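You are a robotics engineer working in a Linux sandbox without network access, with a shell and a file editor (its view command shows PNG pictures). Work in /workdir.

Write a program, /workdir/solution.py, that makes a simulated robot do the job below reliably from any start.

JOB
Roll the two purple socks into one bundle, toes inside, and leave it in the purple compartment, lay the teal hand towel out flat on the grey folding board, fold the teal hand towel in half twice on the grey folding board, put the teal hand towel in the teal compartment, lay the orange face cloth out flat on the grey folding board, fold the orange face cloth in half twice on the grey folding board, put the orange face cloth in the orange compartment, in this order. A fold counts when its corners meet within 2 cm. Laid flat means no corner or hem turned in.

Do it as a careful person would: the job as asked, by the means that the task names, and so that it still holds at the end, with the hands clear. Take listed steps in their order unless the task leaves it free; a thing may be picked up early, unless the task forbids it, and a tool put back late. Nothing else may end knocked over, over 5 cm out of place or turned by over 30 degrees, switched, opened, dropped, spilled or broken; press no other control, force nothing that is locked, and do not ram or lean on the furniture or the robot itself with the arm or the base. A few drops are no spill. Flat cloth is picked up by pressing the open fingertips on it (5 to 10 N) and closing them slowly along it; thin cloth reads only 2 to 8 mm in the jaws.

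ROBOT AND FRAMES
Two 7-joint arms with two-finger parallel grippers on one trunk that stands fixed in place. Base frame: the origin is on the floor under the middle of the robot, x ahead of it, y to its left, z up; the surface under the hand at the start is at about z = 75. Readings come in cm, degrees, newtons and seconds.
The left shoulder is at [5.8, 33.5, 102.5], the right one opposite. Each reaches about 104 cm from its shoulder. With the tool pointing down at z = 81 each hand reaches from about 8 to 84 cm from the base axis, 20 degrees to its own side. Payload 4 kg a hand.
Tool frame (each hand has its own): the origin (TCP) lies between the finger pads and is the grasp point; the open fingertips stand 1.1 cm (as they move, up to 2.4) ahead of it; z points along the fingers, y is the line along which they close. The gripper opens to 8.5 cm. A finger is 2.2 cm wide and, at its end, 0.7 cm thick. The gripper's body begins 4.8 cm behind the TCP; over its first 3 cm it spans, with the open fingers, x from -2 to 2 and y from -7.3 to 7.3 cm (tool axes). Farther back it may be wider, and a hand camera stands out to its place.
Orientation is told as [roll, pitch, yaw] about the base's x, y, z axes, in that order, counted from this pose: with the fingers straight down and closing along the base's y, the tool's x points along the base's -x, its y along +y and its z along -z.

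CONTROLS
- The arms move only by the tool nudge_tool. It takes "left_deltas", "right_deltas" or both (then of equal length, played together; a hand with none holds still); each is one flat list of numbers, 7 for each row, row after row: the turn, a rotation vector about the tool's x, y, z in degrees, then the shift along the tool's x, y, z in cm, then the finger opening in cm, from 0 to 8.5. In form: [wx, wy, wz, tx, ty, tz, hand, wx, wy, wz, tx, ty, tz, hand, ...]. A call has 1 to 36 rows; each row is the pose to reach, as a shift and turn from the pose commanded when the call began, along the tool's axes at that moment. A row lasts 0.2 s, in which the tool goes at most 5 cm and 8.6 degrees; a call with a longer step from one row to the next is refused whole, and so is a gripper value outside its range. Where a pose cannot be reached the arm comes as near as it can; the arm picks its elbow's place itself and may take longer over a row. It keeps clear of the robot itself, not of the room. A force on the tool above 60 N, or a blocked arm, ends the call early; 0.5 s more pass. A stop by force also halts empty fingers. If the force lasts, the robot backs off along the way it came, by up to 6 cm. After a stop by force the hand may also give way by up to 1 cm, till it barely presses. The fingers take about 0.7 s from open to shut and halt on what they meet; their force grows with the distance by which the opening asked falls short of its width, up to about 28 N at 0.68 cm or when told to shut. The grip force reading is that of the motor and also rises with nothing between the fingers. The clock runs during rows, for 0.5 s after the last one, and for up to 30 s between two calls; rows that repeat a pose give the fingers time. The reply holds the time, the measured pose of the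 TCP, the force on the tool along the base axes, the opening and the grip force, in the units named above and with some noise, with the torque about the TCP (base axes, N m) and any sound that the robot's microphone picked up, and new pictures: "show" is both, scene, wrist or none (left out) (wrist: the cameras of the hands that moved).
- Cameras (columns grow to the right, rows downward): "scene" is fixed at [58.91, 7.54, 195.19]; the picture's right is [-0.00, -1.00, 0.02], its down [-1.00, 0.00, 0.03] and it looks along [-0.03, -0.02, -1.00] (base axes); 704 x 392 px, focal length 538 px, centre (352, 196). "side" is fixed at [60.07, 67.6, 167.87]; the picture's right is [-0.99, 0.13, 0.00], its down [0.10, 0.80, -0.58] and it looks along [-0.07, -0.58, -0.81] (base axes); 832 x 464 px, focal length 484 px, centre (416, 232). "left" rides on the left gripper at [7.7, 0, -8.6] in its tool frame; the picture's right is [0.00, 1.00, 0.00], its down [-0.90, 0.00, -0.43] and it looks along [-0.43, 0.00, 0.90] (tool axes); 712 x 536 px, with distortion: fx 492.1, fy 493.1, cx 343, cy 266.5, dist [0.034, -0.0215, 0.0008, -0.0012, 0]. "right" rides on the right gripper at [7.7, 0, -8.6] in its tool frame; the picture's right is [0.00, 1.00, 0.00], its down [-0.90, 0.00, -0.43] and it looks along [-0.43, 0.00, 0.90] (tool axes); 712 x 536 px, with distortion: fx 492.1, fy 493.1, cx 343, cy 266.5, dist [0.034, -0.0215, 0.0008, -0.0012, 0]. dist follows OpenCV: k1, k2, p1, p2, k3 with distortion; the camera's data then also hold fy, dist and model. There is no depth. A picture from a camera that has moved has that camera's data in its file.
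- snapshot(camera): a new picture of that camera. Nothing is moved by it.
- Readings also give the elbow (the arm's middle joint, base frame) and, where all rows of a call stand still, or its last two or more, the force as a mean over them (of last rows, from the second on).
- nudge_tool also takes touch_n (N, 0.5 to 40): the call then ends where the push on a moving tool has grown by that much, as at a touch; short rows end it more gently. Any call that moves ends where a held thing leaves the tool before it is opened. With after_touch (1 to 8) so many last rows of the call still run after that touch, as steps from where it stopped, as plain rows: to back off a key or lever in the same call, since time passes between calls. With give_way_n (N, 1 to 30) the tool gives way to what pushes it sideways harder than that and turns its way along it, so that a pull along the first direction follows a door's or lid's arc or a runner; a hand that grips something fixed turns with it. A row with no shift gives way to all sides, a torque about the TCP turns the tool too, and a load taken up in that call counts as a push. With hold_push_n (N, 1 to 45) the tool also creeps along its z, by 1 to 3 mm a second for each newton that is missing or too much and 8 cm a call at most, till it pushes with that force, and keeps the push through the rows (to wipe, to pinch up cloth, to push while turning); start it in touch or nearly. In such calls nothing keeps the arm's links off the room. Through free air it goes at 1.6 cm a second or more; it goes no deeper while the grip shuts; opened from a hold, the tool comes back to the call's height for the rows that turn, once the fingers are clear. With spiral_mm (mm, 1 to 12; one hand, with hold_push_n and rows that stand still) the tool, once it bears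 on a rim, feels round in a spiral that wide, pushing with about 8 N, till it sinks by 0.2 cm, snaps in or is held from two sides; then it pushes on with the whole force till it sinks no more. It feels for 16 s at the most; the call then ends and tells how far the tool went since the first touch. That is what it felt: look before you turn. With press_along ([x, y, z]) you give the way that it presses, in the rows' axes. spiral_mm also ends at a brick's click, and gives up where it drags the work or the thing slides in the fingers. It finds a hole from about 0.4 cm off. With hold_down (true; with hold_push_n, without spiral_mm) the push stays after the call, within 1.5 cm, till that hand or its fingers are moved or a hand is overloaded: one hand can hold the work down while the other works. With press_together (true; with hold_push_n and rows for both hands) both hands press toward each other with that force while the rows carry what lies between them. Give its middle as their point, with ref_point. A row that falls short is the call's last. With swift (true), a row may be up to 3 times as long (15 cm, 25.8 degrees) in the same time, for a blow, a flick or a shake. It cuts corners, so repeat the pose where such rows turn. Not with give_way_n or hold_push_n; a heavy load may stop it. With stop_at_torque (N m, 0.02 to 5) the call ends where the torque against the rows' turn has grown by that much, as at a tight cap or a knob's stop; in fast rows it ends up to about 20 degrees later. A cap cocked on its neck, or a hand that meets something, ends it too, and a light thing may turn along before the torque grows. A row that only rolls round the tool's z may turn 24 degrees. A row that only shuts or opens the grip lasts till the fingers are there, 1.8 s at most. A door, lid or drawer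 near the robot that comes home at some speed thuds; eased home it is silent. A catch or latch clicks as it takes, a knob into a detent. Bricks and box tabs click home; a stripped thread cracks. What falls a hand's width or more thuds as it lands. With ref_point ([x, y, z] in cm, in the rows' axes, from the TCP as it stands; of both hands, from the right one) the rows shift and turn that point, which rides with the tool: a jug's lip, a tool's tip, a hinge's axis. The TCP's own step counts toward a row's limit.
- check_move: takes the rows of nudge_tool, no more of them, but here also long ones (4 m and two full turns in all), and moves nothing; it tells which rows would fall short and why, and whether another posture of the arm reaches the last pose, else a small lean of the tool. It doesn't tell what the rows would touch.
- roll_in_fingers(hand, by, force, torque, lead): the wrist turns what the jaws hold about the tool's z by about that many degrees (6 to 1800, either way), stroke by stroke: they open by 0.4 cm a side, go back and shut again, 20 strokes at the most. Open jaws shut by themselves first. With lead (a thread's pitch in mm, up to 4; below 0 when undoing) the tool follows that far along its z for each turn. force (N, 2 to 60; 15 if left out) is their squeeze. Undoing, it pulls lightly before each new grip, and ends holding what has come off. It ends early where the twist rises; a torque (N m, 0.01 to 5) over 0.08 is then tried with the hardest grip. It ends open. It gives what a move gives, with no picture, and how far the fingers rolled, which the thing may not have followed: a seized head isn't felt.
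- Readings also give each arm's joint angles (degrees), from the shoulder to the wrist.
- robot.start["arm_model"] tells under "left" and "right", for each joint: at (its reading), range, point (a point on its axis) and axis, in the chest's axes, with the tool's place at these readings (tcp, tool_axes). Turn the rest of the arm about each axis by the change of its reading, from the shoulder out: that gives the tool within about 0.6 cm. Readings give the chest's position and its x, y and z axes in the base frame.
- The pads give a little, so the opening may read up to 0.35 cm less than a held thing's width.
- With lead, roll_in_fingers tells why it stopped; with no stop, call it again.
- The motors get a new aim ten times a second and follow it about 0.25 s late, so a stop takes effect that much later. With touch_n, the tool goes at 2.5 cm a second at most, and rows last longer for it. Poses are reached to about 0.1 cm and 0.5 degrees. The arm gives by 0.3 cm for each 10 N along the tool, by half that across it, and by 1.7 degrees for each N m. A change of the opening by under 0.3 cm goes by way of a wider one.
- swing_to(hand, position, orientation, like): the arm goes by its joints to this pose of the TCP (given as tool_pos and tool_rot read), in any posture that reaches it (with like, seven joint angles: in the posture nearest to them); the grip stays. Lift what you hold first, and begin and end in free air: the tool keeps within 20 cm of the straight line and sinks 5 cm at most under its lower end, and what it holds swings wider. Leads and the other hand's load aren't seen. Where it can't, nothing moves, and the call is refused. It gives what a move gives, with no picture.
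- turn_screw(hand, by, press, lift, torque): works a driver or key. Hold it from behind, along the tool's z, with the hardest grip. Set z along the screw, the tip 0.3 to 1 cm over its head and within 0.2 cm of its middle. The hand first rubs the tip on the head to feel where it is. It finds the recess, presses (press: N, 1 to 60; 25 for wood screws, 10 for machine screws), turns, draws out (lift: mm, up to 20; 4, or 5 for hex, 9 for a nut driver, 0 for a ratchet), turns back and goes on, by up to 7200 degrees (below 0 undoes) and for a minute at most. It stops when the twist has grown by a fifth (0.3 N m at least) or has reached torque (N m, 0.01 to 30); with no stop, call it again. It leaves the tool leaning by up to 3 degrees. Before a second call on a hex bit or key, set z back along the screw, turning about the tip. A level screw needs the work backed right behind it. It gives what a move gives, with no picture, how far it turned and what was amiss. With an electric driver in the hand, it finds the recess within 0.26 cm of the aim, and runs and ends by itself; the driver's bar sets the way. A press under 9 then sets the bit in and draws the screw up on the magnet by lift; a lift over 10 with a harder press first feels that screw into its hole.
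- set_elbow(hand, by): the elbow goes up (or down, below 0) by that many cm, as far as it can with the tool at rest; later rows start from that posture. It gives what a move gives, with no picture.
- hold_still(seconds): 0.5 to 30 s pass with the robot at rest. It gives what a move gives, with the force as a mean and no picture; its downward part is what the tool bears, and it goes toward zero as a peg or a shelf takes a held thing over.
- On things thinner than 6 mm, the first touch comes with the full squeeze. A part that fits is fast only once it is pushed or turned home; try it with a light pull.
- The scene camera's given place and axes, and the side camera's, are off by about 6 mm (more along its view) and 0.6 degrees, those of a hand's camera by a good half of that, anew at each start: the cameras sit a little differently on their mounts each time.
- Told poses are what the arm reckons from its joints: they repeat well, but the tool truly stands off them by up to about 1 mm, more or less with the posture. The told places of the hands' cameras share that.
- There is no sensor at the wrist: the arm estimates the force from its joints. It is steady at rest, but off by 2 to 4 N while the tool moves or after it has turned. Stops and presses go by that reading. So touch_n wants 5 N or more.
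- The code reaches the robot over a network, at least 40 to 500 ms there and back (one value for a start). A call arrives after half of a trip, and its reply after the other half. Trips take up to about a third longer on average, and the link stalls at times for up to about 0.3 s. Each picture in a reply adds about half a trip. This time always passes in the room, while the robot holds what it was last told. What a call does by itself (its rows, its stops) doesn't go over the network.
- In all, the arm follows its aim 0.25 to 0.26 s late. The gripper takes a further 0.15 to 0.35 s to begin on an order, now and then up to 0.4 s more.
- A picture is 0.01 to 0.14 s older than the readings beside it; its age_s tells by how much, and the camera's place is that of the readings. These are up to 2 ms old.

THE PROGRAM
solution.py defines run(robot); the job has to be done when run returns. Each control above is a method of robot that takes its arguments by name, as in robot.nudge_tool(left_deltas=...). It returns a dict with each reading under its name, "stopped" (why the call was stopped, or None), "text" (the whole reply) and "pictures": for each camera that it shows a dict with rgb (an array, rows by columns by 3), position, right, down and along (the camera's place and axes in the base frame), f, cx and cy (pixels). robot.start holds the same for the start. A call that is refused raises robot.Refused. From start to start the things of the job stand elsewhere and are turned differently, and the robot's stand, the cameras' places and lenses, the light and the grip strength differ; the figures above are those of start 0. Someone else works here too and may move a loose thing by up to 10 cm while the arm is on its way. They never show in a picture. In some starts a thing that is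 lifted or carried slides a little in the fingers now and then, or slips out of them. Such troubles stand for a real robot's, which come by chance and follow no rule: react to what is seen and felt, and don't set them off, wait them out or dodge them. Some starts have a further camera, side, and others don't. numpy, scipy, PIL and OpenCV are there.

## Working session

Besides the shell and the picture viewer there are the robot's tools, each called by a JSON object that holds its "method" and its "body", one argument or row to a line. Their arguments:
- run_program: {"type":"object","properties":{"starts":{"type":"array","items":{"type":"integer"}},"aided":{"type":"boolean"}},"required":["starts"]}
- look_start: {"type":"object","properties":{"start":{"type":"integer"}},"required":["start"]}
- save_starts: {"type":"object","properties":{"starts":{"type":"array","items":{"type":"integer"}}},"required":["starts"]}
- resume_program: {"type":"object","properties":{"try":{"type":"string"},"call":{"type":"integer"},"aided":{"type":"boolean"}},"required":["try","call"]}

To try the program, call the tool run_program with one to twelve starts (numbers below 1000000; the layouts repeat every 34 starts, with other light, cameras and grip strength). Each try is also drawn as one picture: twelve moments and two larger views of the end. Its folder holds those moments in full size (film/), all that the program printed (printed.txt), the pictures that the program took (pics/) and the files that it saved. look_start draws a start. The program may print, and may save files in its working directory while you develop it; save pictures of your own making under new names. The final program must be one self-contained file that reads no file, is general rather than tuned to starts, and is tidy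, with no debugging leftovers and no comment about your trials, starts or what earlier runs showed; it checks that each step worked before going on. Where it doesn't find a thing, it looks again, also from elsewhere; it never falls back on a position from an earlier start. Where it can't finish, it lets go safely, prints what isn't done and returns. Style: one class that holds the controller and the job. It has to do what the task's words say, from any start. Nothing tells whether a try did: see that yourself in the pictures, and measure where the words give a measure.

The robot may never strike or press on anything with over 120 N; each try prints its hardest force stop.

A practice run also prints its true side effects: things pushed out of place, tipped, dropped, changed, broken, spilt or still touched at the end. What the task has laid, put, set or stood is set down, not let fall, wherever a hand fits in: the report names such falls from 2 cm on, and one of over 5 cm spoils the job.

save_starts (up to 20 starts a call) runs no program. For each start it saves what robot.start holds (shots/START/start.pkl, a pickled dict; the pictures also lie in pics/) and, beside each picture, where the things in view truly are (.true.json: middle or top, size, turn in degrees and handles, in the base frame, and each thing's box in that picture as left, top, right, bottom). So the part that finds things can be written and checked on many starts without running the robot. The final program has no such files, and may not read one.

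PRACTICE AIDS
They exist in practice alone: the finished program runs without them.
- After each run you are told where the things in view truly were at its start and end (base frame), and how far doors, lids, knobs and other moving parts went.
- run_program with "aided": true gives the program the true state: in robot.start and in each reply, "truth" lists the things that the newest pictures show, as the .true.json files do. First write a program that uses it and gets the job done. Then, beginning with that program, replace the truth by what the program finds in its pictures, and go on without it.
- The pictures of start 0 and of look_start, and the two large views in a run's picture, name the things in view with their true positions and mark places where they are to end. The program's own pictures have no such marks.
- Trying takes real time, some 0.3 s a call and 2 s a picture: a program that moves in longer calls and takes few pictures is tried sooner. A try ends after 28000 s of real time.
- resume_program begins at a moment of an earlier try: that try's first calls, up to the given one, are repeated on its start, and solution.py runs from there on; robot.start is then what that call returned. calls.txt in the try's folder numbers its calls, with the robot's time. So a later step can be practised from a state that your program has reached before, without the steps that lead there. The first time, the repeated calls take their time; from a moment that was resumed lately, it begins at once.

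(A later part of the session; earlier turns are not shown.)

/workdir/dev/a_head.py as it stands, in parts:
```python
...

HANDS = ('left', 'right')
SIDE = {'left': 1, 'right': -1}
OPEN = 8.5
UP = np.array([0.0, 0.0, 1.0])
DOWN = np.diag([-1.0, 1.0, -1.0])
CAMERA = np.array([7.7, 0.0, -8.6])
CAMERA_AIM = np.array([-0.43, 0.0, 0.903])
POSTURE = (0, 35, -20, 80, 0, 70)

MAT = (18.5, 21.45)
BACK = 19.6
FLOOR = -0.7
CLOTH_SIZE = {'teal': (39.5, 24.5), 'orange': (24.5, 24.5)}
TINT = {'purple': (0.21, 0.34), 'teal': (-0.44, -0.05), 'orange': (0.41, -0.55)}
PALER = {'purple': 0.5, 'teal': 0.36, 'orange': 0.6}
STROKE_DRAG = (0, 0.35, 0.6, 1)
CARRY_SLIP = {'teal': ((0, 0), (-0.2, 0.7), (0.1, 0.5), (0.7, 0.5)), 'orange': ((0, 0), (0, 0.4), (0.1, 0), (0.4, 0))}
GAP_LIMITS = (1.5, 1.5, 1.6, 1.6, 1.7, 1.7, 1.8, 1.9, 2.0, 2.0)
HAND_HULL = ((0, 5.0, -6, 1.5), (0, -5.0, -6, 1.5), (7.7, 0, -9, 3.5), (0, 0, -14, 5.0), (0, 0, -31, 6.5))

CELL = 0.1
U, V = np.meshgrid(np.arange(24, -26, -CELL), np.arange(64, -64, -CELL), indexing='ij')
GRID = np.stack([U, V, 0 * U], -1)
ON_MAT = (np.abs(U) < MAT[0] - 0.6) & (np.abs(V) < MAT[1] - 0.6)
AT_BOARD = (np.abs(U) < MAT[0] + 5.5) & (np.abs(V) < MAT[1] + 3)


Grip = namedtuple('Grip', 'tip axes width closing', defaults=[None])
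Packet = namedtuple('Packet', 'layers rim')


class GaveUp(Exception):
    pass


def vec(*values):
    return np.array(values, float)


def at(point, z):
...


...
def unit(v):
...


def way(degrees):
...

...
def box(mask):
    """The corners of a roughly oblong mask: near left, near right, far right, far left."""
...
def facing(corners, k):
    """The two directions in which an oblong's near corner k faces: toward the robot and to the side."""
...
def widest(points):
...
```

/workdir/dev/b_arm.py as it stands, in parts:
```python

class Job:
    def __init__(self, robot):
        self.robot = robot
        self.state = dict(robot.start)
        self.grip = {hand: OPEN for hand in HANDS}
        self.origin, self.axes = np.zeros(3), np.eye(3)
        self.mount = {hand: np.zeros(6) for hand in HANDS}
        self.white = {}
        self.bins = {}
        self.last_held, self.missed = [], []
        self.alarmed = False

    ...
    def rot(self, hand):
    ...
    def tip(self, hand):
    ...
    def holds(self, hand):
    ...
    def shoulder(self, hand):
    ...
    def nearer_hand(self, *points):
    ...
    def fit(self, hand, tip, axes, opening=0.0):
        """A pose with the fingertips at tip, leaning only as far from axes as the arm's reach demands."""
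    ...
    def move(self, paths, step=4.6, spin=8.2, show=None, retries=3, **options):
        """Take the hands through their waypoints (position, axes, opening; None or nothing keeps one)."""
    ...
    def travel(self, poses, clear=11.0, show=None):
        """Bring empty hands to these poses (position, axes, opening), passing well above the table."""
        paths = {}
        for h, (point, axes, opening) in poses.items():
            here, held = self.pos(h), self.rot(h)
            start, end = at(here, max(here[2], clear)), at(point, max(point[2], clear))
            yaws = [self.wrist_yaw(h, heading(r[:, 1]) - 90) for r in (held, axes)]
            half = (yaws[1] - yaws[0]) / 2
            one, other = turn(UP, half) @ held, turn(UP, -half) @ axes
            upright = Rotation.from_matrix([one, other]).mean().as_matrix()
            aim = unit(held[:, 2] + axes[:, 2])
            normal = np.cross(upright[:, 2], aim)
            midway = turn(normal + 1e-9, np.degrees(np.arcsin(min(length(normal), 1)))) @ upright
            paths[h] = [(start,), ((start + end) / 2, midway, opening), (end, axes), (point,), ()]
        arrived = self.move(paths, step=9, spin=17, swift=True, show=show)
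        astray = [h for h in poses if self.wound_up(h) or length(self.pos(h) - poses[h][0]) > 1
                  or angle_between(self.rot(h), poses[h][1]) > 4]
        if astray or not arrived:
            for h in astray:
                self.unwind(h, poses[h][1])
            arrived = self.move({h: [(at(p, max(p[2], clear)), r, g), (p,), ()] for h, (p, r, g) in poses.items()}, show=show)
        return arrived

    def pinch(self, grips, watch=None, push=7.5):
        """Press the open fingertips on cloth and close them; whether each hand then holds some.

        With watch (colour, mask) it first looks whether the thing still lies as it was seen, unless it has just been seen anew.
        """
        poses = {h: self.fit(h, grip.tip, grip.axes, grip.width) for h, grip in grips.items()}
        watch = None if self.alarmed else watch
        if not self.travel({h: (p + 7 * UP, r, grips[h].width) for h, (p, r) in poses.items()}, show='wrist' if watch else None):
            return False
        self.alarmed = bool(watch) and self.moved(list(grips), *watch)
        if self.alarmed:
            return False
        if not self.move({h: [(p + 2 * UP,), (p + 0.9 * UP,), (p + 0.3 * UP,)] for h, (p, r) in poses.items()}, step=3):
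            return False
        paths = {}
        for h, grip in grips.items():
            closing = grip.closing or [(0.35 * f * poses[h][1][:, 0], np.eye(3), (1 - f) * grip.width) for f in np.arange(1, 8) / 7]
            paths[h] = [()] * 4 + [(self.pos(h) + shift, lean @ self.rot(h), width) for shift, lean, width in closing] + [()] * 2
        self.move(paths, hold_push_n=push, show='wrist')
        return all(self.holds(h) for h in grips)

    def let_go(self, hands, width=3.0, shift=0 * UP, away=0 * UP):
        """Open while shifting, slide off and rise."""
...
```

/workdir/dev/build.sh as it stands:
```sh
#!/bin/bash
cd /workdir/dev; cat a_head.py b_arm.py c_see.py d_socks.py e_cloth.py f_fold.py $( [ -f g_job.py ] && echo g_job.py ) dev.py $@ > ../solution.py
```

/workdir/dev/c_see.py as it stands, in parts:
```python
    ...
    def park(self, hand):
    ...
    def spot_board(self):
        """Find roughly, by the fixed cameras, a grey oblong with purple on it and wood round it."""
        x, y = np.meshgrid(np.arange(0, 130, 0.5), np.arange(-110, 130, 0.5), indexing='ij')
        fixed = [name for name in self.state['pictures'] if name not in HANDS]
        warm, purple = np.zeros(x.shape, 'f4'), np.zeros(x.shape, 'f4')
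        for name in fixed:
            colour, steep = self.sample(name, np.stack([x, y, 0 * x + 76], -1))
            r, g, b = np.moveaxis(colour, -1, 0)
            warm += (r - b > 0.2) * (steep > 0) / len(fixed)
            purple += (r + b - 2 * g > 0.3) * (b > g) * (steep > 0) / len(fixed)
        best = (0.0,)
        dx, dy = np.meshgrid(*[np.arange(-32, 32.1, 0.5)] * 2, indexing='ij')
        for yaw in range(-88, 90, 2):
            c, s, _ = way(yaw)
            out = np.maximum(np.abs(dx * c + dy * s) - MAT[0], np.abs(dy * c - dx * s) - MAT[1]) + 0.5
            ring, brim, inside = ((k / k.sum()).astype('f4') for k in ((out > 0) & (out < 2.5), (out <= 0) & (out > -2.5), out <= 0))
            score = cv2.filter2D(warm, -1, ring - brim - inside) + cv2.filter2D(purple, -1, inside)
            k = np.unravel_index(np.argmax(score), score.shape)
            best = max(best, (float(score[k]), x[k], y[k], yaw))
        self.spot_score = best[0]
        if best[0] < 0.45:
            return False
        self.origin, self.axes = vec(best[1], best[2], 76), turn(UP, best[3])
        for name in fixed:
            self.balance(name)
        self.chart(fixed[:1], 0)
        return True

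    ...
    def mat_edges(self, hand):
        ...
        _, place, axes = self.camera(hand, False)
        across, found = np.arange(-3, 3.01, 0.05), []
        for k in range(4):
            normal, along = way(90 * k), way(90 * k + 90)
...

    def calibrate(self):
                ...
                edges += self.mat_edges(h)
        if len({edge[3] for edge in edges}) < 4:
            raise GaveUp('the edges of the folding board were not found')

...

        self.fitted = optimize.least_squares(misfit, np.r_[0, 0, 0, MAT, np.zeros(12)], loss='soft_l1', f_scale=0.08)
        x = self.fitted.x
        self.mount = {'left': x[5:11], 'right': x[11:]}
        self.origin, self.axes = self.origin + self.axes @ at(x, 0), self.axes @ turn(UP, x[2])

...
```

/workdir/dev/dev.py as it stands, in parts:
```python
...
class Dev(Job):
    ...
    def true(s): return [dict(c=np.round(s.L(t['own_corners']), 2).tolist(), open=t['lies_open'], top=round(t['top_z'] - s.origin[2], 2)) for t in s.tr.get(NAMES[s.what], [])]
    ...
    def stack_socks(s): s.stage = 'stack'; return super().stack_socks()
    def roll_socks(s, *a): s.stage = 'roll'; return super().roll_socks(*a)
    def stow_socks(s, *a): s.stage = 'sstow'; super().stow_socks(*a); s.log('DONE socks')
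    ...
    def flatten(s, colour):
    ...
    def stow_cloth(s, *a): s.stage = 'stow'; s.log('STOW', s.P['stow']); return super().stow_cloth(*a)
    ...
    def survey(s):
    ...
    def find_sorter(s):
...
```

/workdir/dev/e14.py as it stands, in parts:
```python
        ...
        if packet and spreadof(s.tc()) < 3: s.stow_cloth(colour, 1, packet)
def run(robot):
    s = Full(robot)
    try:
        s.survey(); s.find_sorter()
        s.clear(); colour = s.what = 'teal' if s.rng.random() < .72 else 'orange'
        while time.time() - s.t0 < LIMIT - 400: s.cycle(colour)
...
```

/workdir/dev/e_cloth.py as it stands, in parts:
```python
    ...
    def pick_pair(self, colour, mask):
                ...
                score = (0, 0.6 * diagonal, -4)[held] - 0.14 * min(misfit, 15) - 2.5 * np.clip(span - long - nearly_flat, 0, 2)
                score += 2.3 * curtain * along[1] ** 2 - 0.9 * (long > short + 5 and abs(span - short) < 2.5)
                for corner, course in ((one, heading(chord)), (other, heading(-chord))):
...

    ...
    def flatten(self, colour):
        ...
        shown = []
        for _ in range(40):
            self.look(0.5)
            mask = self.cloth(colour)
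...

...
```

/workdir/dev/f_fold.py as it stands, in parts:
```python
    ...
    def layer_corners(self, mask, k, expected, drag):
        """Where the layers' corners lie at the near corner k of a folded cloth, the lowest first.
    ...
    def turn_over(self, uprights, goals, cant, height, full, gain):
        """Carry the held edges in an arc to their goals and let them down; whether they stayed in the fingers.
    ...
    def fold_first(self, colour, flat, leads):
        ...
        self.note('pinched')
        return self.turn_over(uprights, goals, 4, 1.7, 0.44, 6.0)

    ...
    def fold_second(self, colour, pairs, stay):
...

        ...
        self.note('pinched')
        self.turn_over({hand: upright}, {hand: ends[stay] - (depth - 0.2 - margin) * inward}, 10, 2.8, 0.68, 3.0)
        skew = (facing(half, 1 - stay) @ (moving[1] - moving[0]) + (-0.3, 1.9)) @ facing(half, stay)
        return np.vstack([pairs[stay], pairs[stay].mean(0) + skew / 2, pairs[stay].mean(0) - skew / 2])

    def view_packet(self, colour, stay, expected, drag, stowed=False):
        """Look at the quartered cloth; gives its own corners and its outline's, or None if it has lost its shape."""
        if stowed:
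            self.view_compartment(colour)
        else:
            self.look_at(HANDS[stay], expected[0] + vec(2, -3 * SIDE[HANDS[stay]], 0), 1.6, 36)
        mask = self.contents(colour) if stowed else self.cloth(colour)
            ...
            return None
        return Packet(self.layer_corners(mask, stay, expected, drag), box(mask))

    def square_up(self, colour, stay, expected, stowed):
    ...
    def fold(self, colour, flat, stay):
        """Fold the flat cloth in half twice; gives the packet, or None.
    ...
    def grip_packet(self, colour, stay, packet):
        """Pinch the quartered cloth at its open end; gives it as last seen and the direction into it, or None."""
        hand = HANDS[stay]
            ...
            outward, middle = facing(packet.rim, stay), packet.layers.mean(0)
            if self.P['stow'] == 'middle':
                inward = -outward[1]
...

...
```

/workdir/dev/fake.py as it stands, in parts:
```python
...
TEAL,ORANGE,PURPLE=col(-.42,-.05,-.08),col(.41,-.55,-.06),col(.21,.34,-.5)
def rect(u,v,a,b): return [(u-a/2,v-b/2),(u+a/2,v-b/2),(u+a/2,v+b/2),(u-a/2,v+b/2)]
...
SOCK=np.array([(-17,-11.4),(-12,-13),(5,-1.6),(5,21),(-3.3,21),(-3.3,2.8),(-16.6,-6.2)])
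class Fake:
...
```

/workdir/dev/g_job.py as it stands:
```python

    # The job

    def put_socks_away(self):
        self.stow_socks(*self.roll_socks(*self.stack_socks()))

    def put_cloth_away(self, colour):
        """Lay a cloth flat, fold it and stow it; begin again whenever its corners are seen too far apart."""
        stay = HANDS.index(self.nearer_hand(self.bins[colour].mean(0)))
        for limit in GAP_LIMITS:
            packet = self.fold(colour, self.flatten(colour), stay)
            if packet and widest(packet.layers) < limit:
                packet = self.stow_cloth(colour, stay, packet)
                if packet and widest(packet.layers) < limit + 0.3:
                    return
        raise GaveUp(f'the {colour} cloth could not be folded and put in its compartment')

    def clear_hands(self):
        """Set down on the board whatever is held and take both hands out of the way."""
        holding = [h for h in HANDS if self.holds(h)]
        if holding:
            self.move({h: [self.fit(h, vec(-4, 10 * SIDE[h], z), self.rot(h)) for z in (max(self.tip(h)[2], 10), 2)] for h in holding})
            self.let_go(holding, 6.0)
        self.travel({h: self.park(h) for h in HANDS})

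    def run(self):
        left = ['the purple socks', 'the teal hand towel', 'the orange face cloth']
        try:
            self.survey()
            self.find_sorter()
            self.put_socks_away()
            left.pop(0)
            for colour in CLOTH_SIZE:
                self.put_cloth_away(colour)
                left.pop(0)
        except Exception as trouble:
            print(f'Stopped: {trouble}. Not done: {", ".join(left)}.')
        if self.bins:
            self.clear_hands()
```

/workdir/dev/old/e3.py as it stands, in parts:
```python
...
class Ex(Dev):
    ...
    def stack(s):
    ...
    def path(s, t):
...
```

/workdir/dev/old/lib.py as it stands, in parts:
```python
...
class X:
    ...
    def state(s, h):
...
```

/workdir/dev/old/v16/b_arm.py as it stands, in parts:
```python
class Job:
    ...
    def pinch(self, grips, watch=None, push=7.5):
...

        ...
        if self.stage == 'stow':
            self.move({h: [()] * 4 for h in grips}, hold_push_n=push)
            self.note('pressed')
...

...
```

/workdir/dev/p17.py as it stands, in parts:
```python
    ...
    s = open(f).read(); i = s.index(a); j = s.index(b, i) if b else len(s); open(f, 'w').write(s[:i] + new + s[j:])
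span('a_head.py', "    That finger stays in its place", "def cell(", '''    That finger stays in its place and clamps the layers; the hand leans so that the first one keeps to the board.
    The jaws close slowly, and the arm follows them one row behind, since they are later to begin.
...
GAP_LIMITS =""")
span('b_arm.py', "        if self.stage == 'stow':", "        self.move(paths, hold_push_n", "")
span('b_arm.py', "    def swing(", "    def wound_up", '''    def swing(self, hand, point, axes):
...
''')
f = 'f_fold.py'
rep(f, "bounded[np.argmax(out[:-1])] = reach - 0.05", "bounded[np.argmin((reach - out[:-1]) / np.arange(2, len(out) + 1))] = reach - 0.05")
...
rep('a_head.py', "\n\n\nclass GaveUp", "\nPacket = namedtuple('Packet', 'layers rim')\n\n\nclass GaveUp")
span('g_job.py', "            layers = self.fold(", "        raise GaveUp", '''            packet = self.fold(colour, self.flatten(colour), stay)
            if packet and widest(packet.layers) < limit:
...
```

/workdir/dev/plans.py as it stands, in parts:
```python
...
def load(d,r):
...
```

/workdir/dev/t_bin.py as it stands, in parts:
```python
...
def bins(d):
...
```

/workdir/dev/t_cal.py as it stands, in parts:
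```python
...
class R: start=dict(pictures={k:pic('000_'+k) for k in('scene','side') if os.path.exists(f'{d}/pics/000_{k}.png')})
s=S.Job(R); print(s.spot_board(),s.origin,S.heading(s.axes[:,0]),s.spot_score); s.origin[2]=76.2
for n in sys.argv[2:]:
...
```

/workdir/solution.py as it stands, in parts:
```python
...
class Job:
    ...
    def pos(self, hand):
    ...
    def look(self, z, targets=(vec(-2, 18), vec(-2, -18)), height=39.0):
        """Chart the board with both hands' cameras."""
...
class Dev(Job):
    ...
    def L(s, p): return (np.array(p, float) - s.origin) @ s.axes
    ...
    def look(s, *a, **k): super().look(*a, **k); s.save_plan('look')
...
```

```bash
cd /workdir/dev; mkdir -p old/v17; cp ?_*.py dev.py e14.py old/v17/ 2>/dev/null; cat > /tmp/ed.py <<'E'
import re
def sub(f,a,b,n=1):
    s=open(f).read(); assert s.count(a)>=1,(f,a); assert n==0 or s.count(a)==n,(f,a,s.count(a)); open(f,'w').write(s.replace(a,b))
for f in ('e_cloth.py','f_fold.py'):
    s=open(f).read(); open(f,'w').write(re.sub(r'\n *self\.note\(.*','',s))
for f in ('c_see.py','d_socks.py','e_cloth.py'): sub(f,'raise GaveUp(','raise RuntimeError(',0)
# head
s=open('a_head.py').read(); i,j=s.index("HANDS = ("),s.index("def vec(")
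s=s[:i]+'''HANDS = ('left', 'right')
SIDE = {'left': 1, 'right': -1}
OPEN = 8.5
UP = np.array([0.0, 0.0, 1.0])
DOWN = np.diag([-1.0, 1.0, -1.0])
CAMERA = np.array([7.7, 0.0, -8.6])
CAMERA_AIM = np.array([-0.43, 0.0, 0.903])
POSTURE = (0, 35, -20, 80, 0, 70)
# Balls (x, y, z, radius) in the tool's frame that enclose the hand and the wrist.
HAND_HULL = ((0, 5.0, -6, 1.5), (0, -5.0, -6, 1.5), (7.7, 0, -9, 3.5), (0, 0, -14, 5.0), (0, 0, -31, 6.5))

MAT = (18.5, 21.45)  # half the size of the board's grey mat
BACK = 19.6  # the hands keep this side of the wall behind the board
FLOOR = -0.7  # height of the compartments' floors
NAMES = {'purple': 'purple socks', 'teal': 'teal hand towel', 'orange': 'orange face cloth'}
CLOTH_SIZE = {'teal': (39.5, 24.5), 'orange': (24.5, 24.5)}
# Log of red and of blue over green, and by how much each thing is paler than the floor of its compartment.
TINT = {'purple': (0.21, 0.34), 'teal': (-0.44, -0.05), 'orange': (0.41, -0.55)}
PALER = {'purple': 0.5, 'teal': 0.36, 'orange': 0.6}

# A quartered cloth's layers, the lowest first: their shares in a stroke on top, and how they slide when it is carried.
STROKE_DRAG = (0, 0.35, 0.6, 1)
CARRY_SLIP = {'teal': np.array([(0, 0), (-0.4, 0.7), (-0.3, 0.6), (0.2, 0.6)]),
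              'orange': np.array([(0, 0), (-0.1, 0.4), (0.1, -0.1), (0.7, -0.1)])}
BEND = 1.9  # the length of the outer layer that the second fold takes up
GAP_LIMITS = (1.8, 1.8, 1.9, 2.0, 2.0, 2.0)  # the widest gap between corners that each attempt may leave

# The plan: a picture of the table from above, in cells of a millimetre.
CELL = 0.1
U, V = np.meshgrid(np.arange(24, -26, -CELL), np.arange(64, -64, -CELL), indexing='ij')
GRID = np.stack([U, V, 0 * U], -1)
ON_MAT = (np.abs(U) < MAT[0] - 0.6) & (np.abs(V) < MAT[1] - 0.6)
AT_BOARD = (np.abs(U) < MAT[0] + 5.5) & (np.abs(V) < MAT[1] + 3)

Grip = namedtuple('Grip', 'tip axes width closing', defaults=[None])
Packet = namedtuple('Packet', 'layers rim')


'''+s[j:]
s=s.rstrip('\n')+'''


def oblong(colour):
    return CLOTH_SIZE[colour][0] > CLOTH_SIZE[colour][1] + 5


'''
open('a_head.py','w').write(s)
s=open('b_arm.py').read().lstrip('\n'); open('b_arm.py','w').write(s.rstrip('\n')+'\n\n')
sub('b_arm.py','class Job:\n','class Job:\n    """The controller of both arms and the job that they do."""\n\n')
sub('b_arm.py',"""            start, end = at(here, max(here[2], clear)), at(point, max(point[2], clear))
""","""            start = here + max(clear - here[2], 0) * (UP + 0.4 * unit(at(self.shoulder(h) - here, 0)))
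            end = at(point, max(point[2], clear))
""")
sub('b_arm.py',"hold_push_n=push, show='wrist')","hold_push_n=push)")
sub('c_see.py',"        self.spot_score = best[0]\n","")
sub('c_see.py',"np.arange(-3, 3.01, 0.05), []","np.arange(-5, 5.01, 0.05), []")
sub('c_see.py',"if len({edge[3] for edge in edges}) < 4:","if len({edge[3] % 2 for edge in edges}) < 2:")
sub('c_see.py',"""        self.fitted = optimize.least_squares(misfit, np.r_[0, 0, 0, MAT, np.zeros(12)], loss='soft_l1', f_scale=0.08)
        x = self.fitted.x
""","""        x = optimize.least_squares(misfit, np.r_[0, 0, 0, MAT, np.zeros(12)], loss='soft_l1', f_scale=0.08).x
""")
sub('e_cloth.py',"0.9 * (long > short + 5 and abs","0.9 * (oblong(colour) and abs")
sub('e_cloth.py',"f'the {colour} cloth could","f'the {NAMES[colour]} could",0)
sub('f_fold.py',", show='wrist')",")",0)
sub('f_fold.py',"4, 1.7, 0.44, 6.0)","4, 1.7, 0.42, 4.5)")
sub('f_fold.py',"""        self.turn_over({hand: upright}, {hand: ends[stay] - (depth - 0.2 - margin) * inward}, 10, 2.8, 0.68, 3.0)
        skew = (facing(half, 1 - stay) @ (moving[1] - moving[0]) + (-0.3, 1.9)) @ facing(half, stay)
""","""        allowance = 0.65 * CARRY_SLIP[colour][2:].mean(0) @ facing(half, stay)
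        self.turn_over({hand: upright}, {hand: ends[stay] - (depth - 0.2 - margin) * inward - allowance}, 10, 2.8, 0.68, 3.0)
        skew = (facing(half, 1 - stay) @ (moving[1] - moving[0]) + (-0.3, BEND)) @ facing(half, stay)
""")
sub('f_fold.py',"""        \"\"\"Look at the quartered cloth; gives its own corners and its outline's, or None if it has lost its shape.\"\"\"
""","""        \"\"\"Look at the quartered cloth; gives its own corners and its outline's, or None if it has lost its shape.

        The lowest layer and the uppermost are one sheet: what the one is too long, the other falls short beneath it.
        \"\"\"
""")
sub('f_fold.py',"""        return Packet(self.layer_corners(mask, stay, expected, drag), box(mask))
""","""        layers, rim = self.layer_corners(mask, stay, expected, drag), box(mask)
        lengthwise = facing(rim, stay)[1]
        sheet = np.sum((layers[[0, -1]] - rim[[1 - stay, 2 + stay]].mean(0)) @ lengthwise) + BEND
        layers[0] -= max(sheet - CLOTH_SIZE[colour][0], 0) * lengthwise
        return Packet(layers, rim)
""")
sub('f_fold.py',"if self.P['stow'] == 'middle':","if oblong(colour):",2)
sub('f_fold.py','"""Pinch the quartered cloth at its open end; gives it as last seen and the direction into it, or None."""','"""Pinch the quartered cloth, an oblong one at its open end and a square one at its open corner.\n\n        Gives it as last seen and the direction into it, or None.\n        """')
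open('g_job.py','w').write('''
    # The job

    def report(self, colour, text):
        print(f'{self.state["clock"]:5.0f} s, {NAMES[colour]}: {text}')

    def put_socks_away(self):
        toe, course = self.stack_socks()
        self.report('purple', 'laid on each other')
        place, course = self.roll_socks(toe, course)
        self.report('purple', 'rolled up')
        self.stow_socks(place, course)
        self.report('purple', 'in the compartment')

    def corners_meet(self, colour, packet, limit, where):
        self.report(colour, f'{where}, corners {widest(packet.layers):.2f} cm apart' if packet else f'not seen to be {where}')
        return packet is not None and widest(packet.layers) < limit

    def put_cloth_away(self, colour):
        """Lay a cloth flat, fold it and stow it; begin again whenever its corners are seen too far apart."""
        stay = HANDS.index(self.nearer_hand(self.bins[colour].mean(0)))
        for limit in GAP_LIMITS:
            flat = self.flatten(colour)
            self.report(colour, 'laid flat')
            packet = self.fold(colour, flat, stay)
            if self.corners_meet(colour, packet, limit, 'folded twice'):
                packet = self.stow_cloth(colour, stay, packet)
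                if self.corners_meet(colour, packet, limit, 'folded in the compartment'):
                    return
        raise RuntimeError(f'the {NAMES[colour]} could not be folded and put in its compartment')

    def clear_hands(self):
        """Set down on the board whatever is held and take both hands out of the way."""
        holding = [h for h in HANDS if self.holds(h)]
        if holding:
            self.move({h: [self.fit(h, vec(-4, 10 * SIDE[h], z), self.rot(h)) for z in (max(self.tip(h)[2], 10), 2)] for h in holding})
            self.let_go(holding, 6.0)
        self.travel({h: self.park(h) for h in HANDS})

    def run(self):
        to_do = list(NAMES)
        try:
            self.survey()
            self.find_sorter()
            self.put_socks_away()
            to_do.remove('purple')
            for colour in CLOTH_SIZE:
                self.put_cloth_away(colour)
                to_do.remove(colour)
        except Exception as trouble:
            print(f'Stopped by {trouble!r}. Not done: {", ".join(NAMES[colour] for colour in to_do)}.')
        if self.bins:
            self.clear_hands()
''')
open('h_run.py','w').write('''

def run(robot):
    Job(robot).run()
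''')
E
python3 /tmp/ed.py; cat > final.sh <<'E'
#!/bin/bash
cd /workdir/dev; cat a_head.py b_arm.py c_see.py d_socks.py e_cloth.py f_fold.py g_job.py h_run.py > ../solution.py
E
sh final.sh; python3 -m pyflakes ../solution.py 2>&1 | head; wc ../solution.py; awk 'length>140' ../solution.py | wc -l; grep -n -B2 -A1 '^    # ' ../solution.py | head -60; sed -i 's/,s.spot_score//' t_cal.py; python3 t_cal.py /workdir/runs/040_start129 008 010 018 019; cat fake.py
```

```text
python3.13: No module named pyflakes
 1322  9004 70634 ../solution.py
1
197-        self.alarmed = False
198-
199:    # Arms
200-
--
388-        self.move(paths, step=3)
389-
390:    # Pictures
391-
--
500-        return area(morph((self.coloured(colour) != mask) & near & self.seen, cv2.MORPH_OPEN, 0.8)) > 6
501-
502:    # Finding the board and the compartments
503-
--
690-        return None
691-
692:    # Socks
693-
--
817-                return
818-        raise RuntimeError('the sock bundle could not be put in its compartment')
819:    # Laying a cloth flat
820-
--
1027-
1028-
1029:    # Folding
1030-
--
1214-        return None
1215-
1216:    # Putting a cloth away
1217-
--
1265-        return self.square_up(colour, stay, packet.layers @ twist.T + CARRY_SLIP[colour] @ square, True)
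1266-
1267:    # The job
1268-
True [63.  1. 76.] 0.0
left [4.8422384 4.9161863 4.9598007]
008 left [(1, 26), (2, 46)]
right [4.852976  4.926468  4.9688454]
008 right [(0, 34), (2, 46), (3, 62)]
010 left [(1, 30), (2, 23)]
010 right [(2, 21), (3, 48)]
018 left [(1, 30), (2, 22)]
018 right [(2, 21), (3, 47)]
019 left [(1, 46), (2, 22)]
019 right [(2, 17), (3, 62)]
"""kinematic stand-in for the robot, to catch coding errors before a real try"""
import sys,os; sys.path.insert(0,'/workdir/dev')
from truth import *
import cv2
from scipy.spatial.transform import Rotation as Rot
R0=np.diag([-1.,1,-1])
class Refused(Exception): pass
G=np.array([128,135,143.])
def col(a,b,l=0): return tuple(float(x) for x in np.clip((G+4)*np.exp([a+l,l,b+l])-4,0,255))
TEAL,ORANGE,PURPLE=col(-.42,-.05,-.08),col(.41,-.55,-.06),col(.21,.34,-.5)
def rect(u,v,a,b): return [(u-a/2,v-b/2),(u+a/2,v-b/2),(u+a/2,v+b/2),(u-a/2,v+b/2)]
BASE=[(col(.21,-.37),rect(0,0,38,44)),(col(0,0),rect(0,0,36,42)),(col(-.57,-.06,-.2),rect(7.6,-40.3,16.6,30.8)),(col(.52,-.78),rect(-9.6,-33.1,16.6,16.3)),(col(.3,.45,-.6),rect(-9.6,-48.8,16.6,13.9))]
SOCK=np.array([(-17,-11.4),(-12,-13),(5,-1.6),(5,21),(-3.3,21),(-3.3,2.8),(-16.6,-6.2)])
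class Fake:
    Refused=Refused
    def __init__(s,i):
        s.start=start(i); T=truth(i); s.start['truth']=[t for k,v in T.items() for t in (v.values() if k=='purple sock' else [v])]
        s.st={k:v for k,v in s.start.items() if k!='pictures'}; s.b=T['grey folding boardT']; s.polys=[]; s.hook=None; s.lean=[]
    def pic(s,h):
        if h not in('left','right'): return s.start['pictures'][h]
        R=Rot.from_euler('xyz',s.st[h+'_tool_rot'],degrees=True).as_matrix()@R0; c=dict(s.start['pictures'][h]); c['dist']=np.zeros(5)
        c['position']=np.array(s.st[h+'_tool_pos'])+R@[7.7,0,-8.6]; c['right']=R@[0,1,0]; c['down']=R@[-.9026,0,-.4305]; c['along']=R@[-.4305,0,.9026]
        T=np.full((800,1600,3),col(.28,-.38,-.4),'u1'); a=np.radians(s.b['yaw']+90); A=np.array([[np.cos(a),np.sin(a)],[-np.sin(a),np.cos(a)]])
        for k,P in BASE+s.polys: cv2.fillPoly(T,[np.round((np.array(P)[:,::-1]+(80,40))*10).astype('i4')],k)
        x,y=np.meshgrid((np.arange(712)-c['cx'])/c['f'],(np.arange(536)-c['cy'])/c['fy']); d=x[...,None]*c['right']+y[...,None]*c['down']+c['along']
        p=c['position']+[.2,-.2,0]; t=(76.2-p[2])/np.minimum(d[...,2],-1e-3); P=((p+t[...,None]*d)[...,:2]-s.b['top'][:2])@A.T
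        c['rgb']=cv2.remap(T,((P[...,1]+80)*10).astype('f4'),((P[...,0]+40)*10).astype('f4'),1); return c
    def joints(s,h):
        R=Rot.from_euler('xyz',s.st[h+'_tool_rot'],degrees=True).as_matrix()@R0; g=1 if h=='left' else -1
        y=(np.degrees(np.arctan2(R[1,1],R[0,1]))-90)*g; s.st[h+'_joint angles']=[0,30,-20,80,0,70,150-((y+30)%360-30)]
    def swing_to(s,hand,position,orientation,like):
        s.st[hand+'_tool_pos']=position; s.st[hand+'_tool_rot']=orientation; s.joints(hand); return dict(s.st,text='',pictures={})
    def nudge_tool(s,show=None,**a):
        hs=[h for h in('left','right') if h+'_deltas' in a]; stop=None
        assert len({len(a[h+'_deltas']) for h in hs})==1
        for h in hs:
            D=np.array(a[h+'_deltas']).reshape(-1,7); assert len(D)<=36 and np.isfinite(D).all()
            m=3 if a.get('swift') else 1; E=np.vstack([np.zeros(7),D]); Q=Rot.from_rotvec(E[:,:3],degrees=True)
            assert np.linalg.norm(np.diff(E[:,3:6],axis=0),axis=1).max()<=5*m and np.degrees((Q[:-1].inv()*Q[1:]).magnitude()).max()<=8.6*m
            if 'touch_n' in a: D=D[:max(1,len(D)*4//10)]; Q=Q[:len(D)+1]; stop='stopped in row %d'%len(D)
            R=Rot.from_euler('xyz',s.st[h+'_tool_rot'],degrees=True).as_matrix()@R0
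            s.st[h+'_tool_pos']=(np.array(s.st[h+'_tool_pos'])+R@D[-1,3:6]).tolist(); s.st[h+'_tool_rot']=Rot.from_matrix(R@Q[-1].as_matrix()@R0).as_euler('xyz',degrees=True).tolist(); s.st[h+'_opening']=max(D[-1,6],.4); s.joints(h)
        s.st['clock']+=len(D)*.2+.8
        return dict(s.st,text='',stopped=stop,pictures={h:s.pic(h) for h in (hs if show else [])})
    def snapshot(s,camera): return dict(s.st,text='',pictures={camera:s.pic(camera)})
```

```bash
cd /workdir/dev; python3 - <<'E'
for f in 'b_arm c_see d_socks e_cloth f_fold'.split():
    s=open(f+'.py').read().strip('\n'); open(f+'.py','w').write(s+'\n\n')
s=open('g_job.py').read().strip('\n'); open('g_job.py','w').write(s+'\n')
E
sh final.sh; awk 'length>140' ../solution.py; cat > t_fake5.py <<'E'
import sys,os; sys.path.insert(0,'/workdir/dev'); sys.path.insert(0,'/workdir')
os.makedirs('/tmp/t',exist_ok=True); os.chdir('/tmp/t')
from fake import *; import solution as S, traceback
Fake.hold_still=lambda s,seconds:dict(s.st,text='',pictures={})
r=Fake(int(sys.argv[1])); s=S.Job(r); kept=[]; cur=['purple']
def after(name,p):
    f=getattr(s,name)
    def g(*a,**k):
        try: x=f(*a,**k)
        except Exception: traceback.print_exc(); raise
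        q=p(*a)
        if q is not None: r.polys=kept+q
        return x
    setattr(s,name,g)
r.polys=[(PURPLE,SOCK),(PURPLE,SOCK+(13,-5))]
seq=iter([[(PURPLE,SOCK),(PURPLE,rect(8,0,9,16))],[(PURPLE,SOCK)]]); after('carry_sock',lambda *a:next(seq))
n=[0]
def lg(*a):
    if st[0]=='roll':
        n[0]+=1; return [(PURPLE,rect(-5,5,7,8))] if n[0]>1 else None
    if st[0]=='stow': st[0]=''; kept.append((PURPLE,rect(-9.6,-48,10,10))); return [(TEAL,rect(0,36,14,12))]
st=['']
after('stack_socks',lambda *a:st.__setitem__(0,'roll')); after('roll_socks',lambda *a:st.__setitem__(0,'stow')); after('let_go',lg)
C={'teal':TEAL,'orange':ORANGE}; B={'teal':(7.6,-42),'orange':(-9.6,-33.1)}; L=lambda c:S.CLOTH_SIZE[c][0]
after('trail',lambda h,c:[(C[c],rect(-1.75,0,24.5,L(c)))])
after('fold_first',lambda c,*a:[(C[c],rect(-8,0,12.5,L(c)))])
after('fold_second',lambda c,*a:[(C[c],rect(-8,-L(c)/4-.4,12.5,L(c)/2-.8))])
def gp(c,*a): kept.append((C[c],rect(*B[c],12.5,L(c)/2-.8))); return [(ORANGE,rect(0,36,14,12))] if c=='teal' else []
after('grip_packet',gp); after('put_cloth_away',lambda *a:None); after('survey',lambda *a:None)
s.run(); print(s.state['clock'])
E
for i in 2 0 19; do (timeout 500 python3 t_fake5.py $i > /tmp/f$i.txt 2>&1 &) ; done; sleep 75; tail -n 30 /tmp/f2.txt /tmp/f0.txt /tmp/f19.txt
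```

```text
            opening[h] = [(None, None, self.state[h + '_opening'] + 0.9), ((self.pos(h) + point) / 2, None, 3.2), (point, None, 5.2), (), (), ()]
==> /tmp/f2.txt <==
           ~^^^^^^^^
  File "/workdir/solution.py", line 1295, in put_cloth_away
    raise RuntimeError(f'the {NAMES[colour]} could not be folded and put in its compartment')
RuntimeError: the orange face cloth could not be folded and put in its compartment
   52 s, purple socks: laid on each other
   81 s, purple socks: rolled up
  105 s, purple socks: in the compartment
  133 s, teal hand towel: laid flat
  206 s, teal hand towel: folded twice, corners 0.30 cm apart
  241 s, teal hand towel: folded in the compartment, corners 0.72 cm apart
  267 s, orange face cloth: laid flat
  340 s, orange face cloth: folded twice, corners 0.26 cm apart
  370 s, orange face cloth: not seen to be folded in the compartment
  398 s, orange face cloth: laid flat
  471 s, orange face cloth: folded twice, corners 0.27 cm apart
  501 s, orange face cloth: not seen to be folded in the compartment
  529 s, orange face cloth: laid flat
  602 s, orange face cloth: folded twice, corners 0.26 cm apart
  632 s, orange face cloth: not seen to be folded in the compartment
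  660 s, orange face cloth: laid flat
  733 s, orange face cloth: folded twice, corners 0.26 cm apart
  763 s, orange face cloth: not seen to be folded in the compartment
  791 s, orange face cloth: laid flat
  864 s, orange face cloth: folded twice, corners 0.26 cm apart
  894 s, orange face cloth: not seen to be folded in the compartment
  922 s, orange face cloth: laid flat
  995 s, orange face cloth: folded twice, corners 0.27 cm apart
 1025 s, orange face cloth: not seen to be folded in the compartment
Stopped by RuntimeError('the orange face cloth could not be folded and put in its compartment'). Not done: orange face cloth.
1026.8000000000013

==> /tmp/f0.txt <==
           ~^^^^^^^^
  File "/workdir/solution.py", line 1295, in put_cloth_away
    raise RuntimeError(f'the {NAMES[colour]} could not be folded and put in its compartment')
RuntimeError: the orange face cloth could not be folded and put in its compartment
   52 s, purple socks: laid on each other
   81 s, purple socks: rolled up
  105 s, purple socks: in the compartment
  133 s, teal hand towel: laid flat
  207 s, teal hand towel: folded twice, corners 0.27 cm apart
  240 s, teal hand towel: folded in the compartment, corners 0.68 cm apart
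  266 s, orange face cloth: laid flat
  339 s, orange face cloth: folded twice, corners 0.39 cm apart
  370 s, orange face cloth: not seen to be folded in the compartment
  398 s, orange face cloth: laid flat
  471 s, orange face cloth: folded twice, corners 0.39 cm apart
  501 s, orange face cloth: not seen to be folded in the compartment
  529 s, orange face cloth: laid flat
  602 s, orange face cloth: folded twice, corners 0.39 cm apart
  633 s, orange face cloth: not seen to be folded in the compartment
  661 s, orange face cloth: laid flat
  734 s, orange face cloth: folded twice, corners 0.39 cm apart
  764 s, orange face cloth: not seen to be folded in the compartment
  792 s, orange face cloth: laid flat
  865 s, orange face cloth: folded twice, corners 0.39 cm apart
  895 s, orange face cloth: not seen to be folded in the compartment
  923 s, orange face cloth: laid flat
  996 s, orange face cloth: folded twice, corners 0.39 cm apart
 1027 s, orange face cloth: not seen to be folded in the compartment
Stopped by RuntimeError('the orange face cloth could not be folded and put in its compartment'). Not done: orange face cloth.
1028.6000000000017

==> /tmp/f19.txt <==
           ~^^^^^^^^
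  File "/workdir/solution.py", line 1295, in put_cloth_away
    raise RuntimeError(f'the {NAMES[colour]} could not be folded and put in its compartment')
RuntimeError: the orange face cloth could not be folded and put in its compartment
   52 s, purple socks: laid on each other
   82 s, purple socks: rolled up
  105 s, purple socks: in the compartment
  133 s, teal hand towel: laid flat
  207 s, teal hand towel: folded twice, corners 0.25 cm apart
  241 s, teal hand towel: folded in the compartment, corners 0.66 cm apart
  267 s, orange face cloth: laid flat
  340 s, orange face cloth: folded twice, corners 0.39 cm apart
  371 s, orange face cloth: not seen to be folded in the compartment
  398 s, orange face cloth: laid flat
  471 s, orange face cloth: folded twice, corners 0.39 cm apart
  502 s, orange face cloth: not seen to be folded in the compartment
  529 s, orange face cloth: laid flat
  603 s, orange face cloth: folded twice, corners 0.39 cm apart
  633 s, orange face cloth: not seen to be folded in the compartment
  661 s, orange face cloth: laid flat
  734 s, orange face cloth: folded twice, corners 0.39 cm apart
  764 s, orange face cloth: not seen to be folded in the compartment
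  792 s, orange face cloth: laid flat
  865 s, orange face cloth: folded twice, corners 0.39 cm apart
  895 s, orange face cloth: not seen to be folded in the compartment
  923 s, orange face cloth: laid flat
  996 s, orange face cloth: folded twice, corners 0.39 cm apart
 1027 s, orange face cloth: not seen to be folded in the compartment
Stopped by RuntimeError('the orange face cloth could not be folded and put in its compartment'). Not done: orange face cloth.
1028.4000000000017
```

```bash
cd /workdir; ls shots | sort -n | tr '\n' ' '; ls shots/4 shots/4/pics; python3 - <<'E'
import json,glob
for n in (4,38,2):
    seen=set()
    for f in sorted(glob.glob(f'/workdir/shots/{n}/pics/*.true.json')):
        T=json.load(open(f)); T=T if isinstance(T,list) else T.get('things',T)
        for t in T:
            k=(t['name'],str(t.get('middle') or t.get('top')))
            if k in seen: continue
            seen.add(k); print(n,t['name'],t.get('middle') or t.get('top'),t.get('size'),t.get('yaw'))
E
cd dev; python3 mont.py 2 700 ../shots/4/pics/*scene.png ../shots/4/pics/*left.png ../shots/4/pics/*right.png $(ls ../shots/4/pics/*side.png 2>/dev/null)
```

```text
0 1 2 3 4 5 6 7 8 9 10 11 12 13 14 15 16 17 18 19 20 21 22 23 24 25 26 27 28 29 30 31 32 33 34 35 36 37 38 39 shots/4:
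pics
start.pkl

shots/4/pics:
000_left.json
000_left.png
000_left.true.json
000_right.json
000_right.png
000_right.true.json
000_scene.json
000_scene.png
000_scene.true.json
000_side.json
000_side.png
000_side.true.json
4 purple compartment [73.4, 9.9, 75.5] [13.9, 16.6] -45.0
4 purple sock None None None
4 teal hand towel None None None
4 grey folding board [45.7, 51.1, 76.2] [44.0, 38.0] -45.0
4 teal compartment [79.6, 28.0, 75.5] [30.8, 16.6] -45.0
4 orange face cloth None None None
4 orange compartment [62.3, 21.0, 75.5] [16.3, 16.6] -45.0
4 grey folding board None [44.0, 38.0, 1.2] -45.0
38 purple compartment [73.4, 9.9, 75.5] [13.9, 16.6] -45.0
38 purple sock None None None
38 teal hand towel None None None
38 grey folding board [45.7, 51.1, 76.2] [44.0, 38.0] -45.0
38 teal compartment [79.6, 28.0, 75.5] [30.8, 16.6] -45.0
38 orange face cloth None None None
38 orange compartment [62.3, 21.0, 75.5] [16.3, 16.6] -45.0
38 grey folding board None [44.0, 38.0, 1.2] -45.0
2 purple compartment [53.9, -45.0, 75.5] [13.9, 16.6] -90.0
2 purple sock None None None
2 teal hand towel None None None
2 grey folding board [63.5, 3.8, 76.2] [44.0, 38.0] -90.0
2 teal compartment [71.1, -36.5, 75.5] [30.8, 16.6] -90.0
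2 orange face cloth None None None
2 orange compartment [53.9, -29.3, 75.5] [16.3, 16.6] -90.0
2 cream wash tray None [19.0, 35.0, 3.5] -94.0
2 grey folding board None [44.0, 38.0, 1.2] -90.0
2 folded grey t-shirt None [18.9, 22.9, 2.1] -89.0
```

View /workdir/pics/m.jpg

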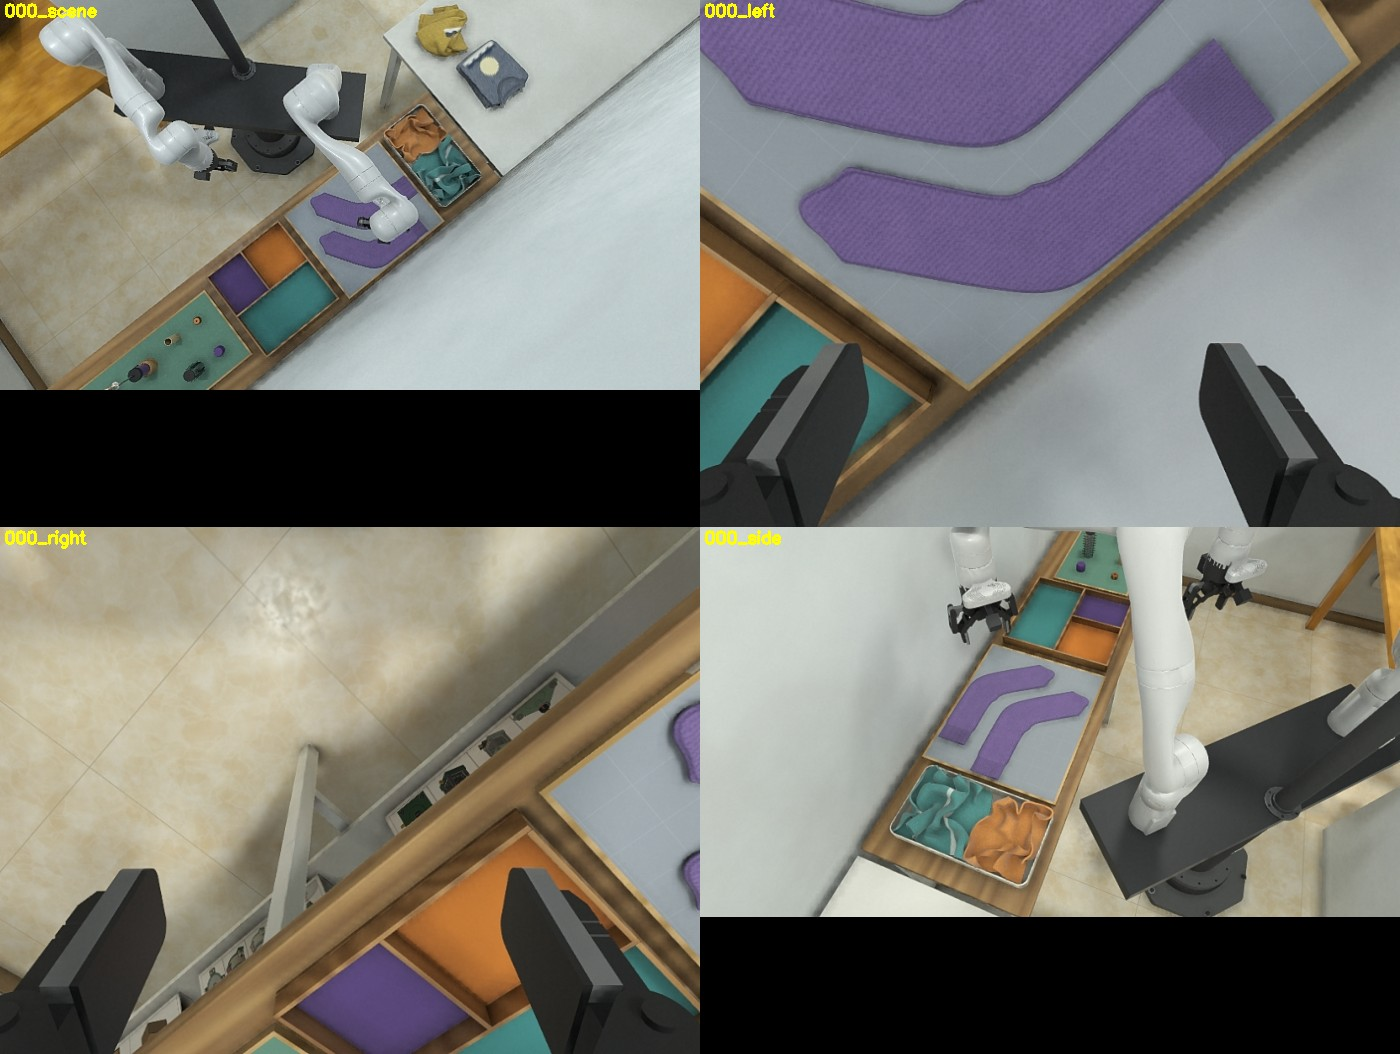

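```bash
cd /workdir/dev; cat > /tmp/ed2.py <<'E'
exec(open('/tmp/ed.py').read().split("for f in ('e_cloth")[0])
sub('f_fold.py',"""            opening[h] = [(None, None, self.state[h + '_opening'] + 0.9), ((self.pos(h) + point) / 2, None, 3.2), (point, None, 5.2), (), (), ()]
""","""            opening[h] = [(None, None, self.state[h + '_opening'] + 0.9), ((self.pos(h) + point) / 2, None, 3.2),
                          (point, None, 5.2), (), (), ()]
""")
sub('e_cloth.py',"        for _ in range(40):\n            self.look(0.5)","        while self.state['clock'] < PATIENCE:\n            self.look(0.5)")
sub('a_head.py',"GAP_LIMITS = (1.8, 1.8, 1.9, 2.0, 2.0, 2.0)  # the widest gap between corners that each attempt may leave\n",
"GAP_LIMITS = (1.8, 1.8, 1.9, 1.9, 2.0, 2.0, 2.0, 2.0)  # the widest gap between corners that each attempt may leave\nPATIENCE = 2000  # seconds after which no cloth is spread out anew\n")
E
python3 /tmp/ed2.py; sh final.sh; sed -i 's/ORANGE,PURPLE=col(-.42,-.05,-.08),col(.41,-.55,-.06)/ORANGE,PURPLE=col(-.42,-.05,-.08),col(.41,-.55,.2)/' fake.py; for i in 2 4; do (timeout 100 python3 t_fake5.py $i > /tmp/f$i.txt 2>&1 &) ; done; sleep 25; tail -n 12 /tmp/f2.txt /tmp/f4.txt; cp ../solution.py old/final_B.py
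```

```text
==> /tmp/f2.txt <==
   52 s, purple socks: laid on each other
   81 s, purple socks: rolled up
  105 s, purple socks: in the compartment
  133 s, teal hand towel: laid flat
  206 s, teal hand towel: folded twice, corners 0.30 cm apart
  241 s, teal hand towel: folded in the compartment, corners 0.72 cm apart
  267 s, orange face cloth: laid flat
  340 s, orange face cloth: folded twice, corners 0.31 cm apart
  370 s, orange face cloth: folded in the compartment, corners 0.90 cm apart
371.8000000000003

==> /tmp/f4.txt <==
```

```bash
sleep 10; tail -n 12 /tmp/f4.txt; pgrep -f t_fake5 | wc -l
```

```text
2
```

```bash
cd /workdir/dev; pkill -f t_fake5; timeout 40 python3 -u t_fake5.py 4 2>&1 | tail -20
```

```text
   56 s, purple socks: laid on each other
   85 s, purple socks: rolled up
  109 s, purple socks: in the compartment
  138 s, teal hand towel: laid flat
  212 s, teal hand towel: not seen to be folded twice
  334 s, teal hand towel: laid flat
  400 s, teal hand towel: not seen to be folded twice
  523 s, teal hand towel: laid flat
  596 s, teal hand towel: not seen to be folded twice
  719 s, teal hand towel: laid flat
  777 s, teal hand towel: not seen to be folded twice
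  900 s, teal hand towel: laid flat
  959 s, teal hand towel: not seen to be folded twice
```

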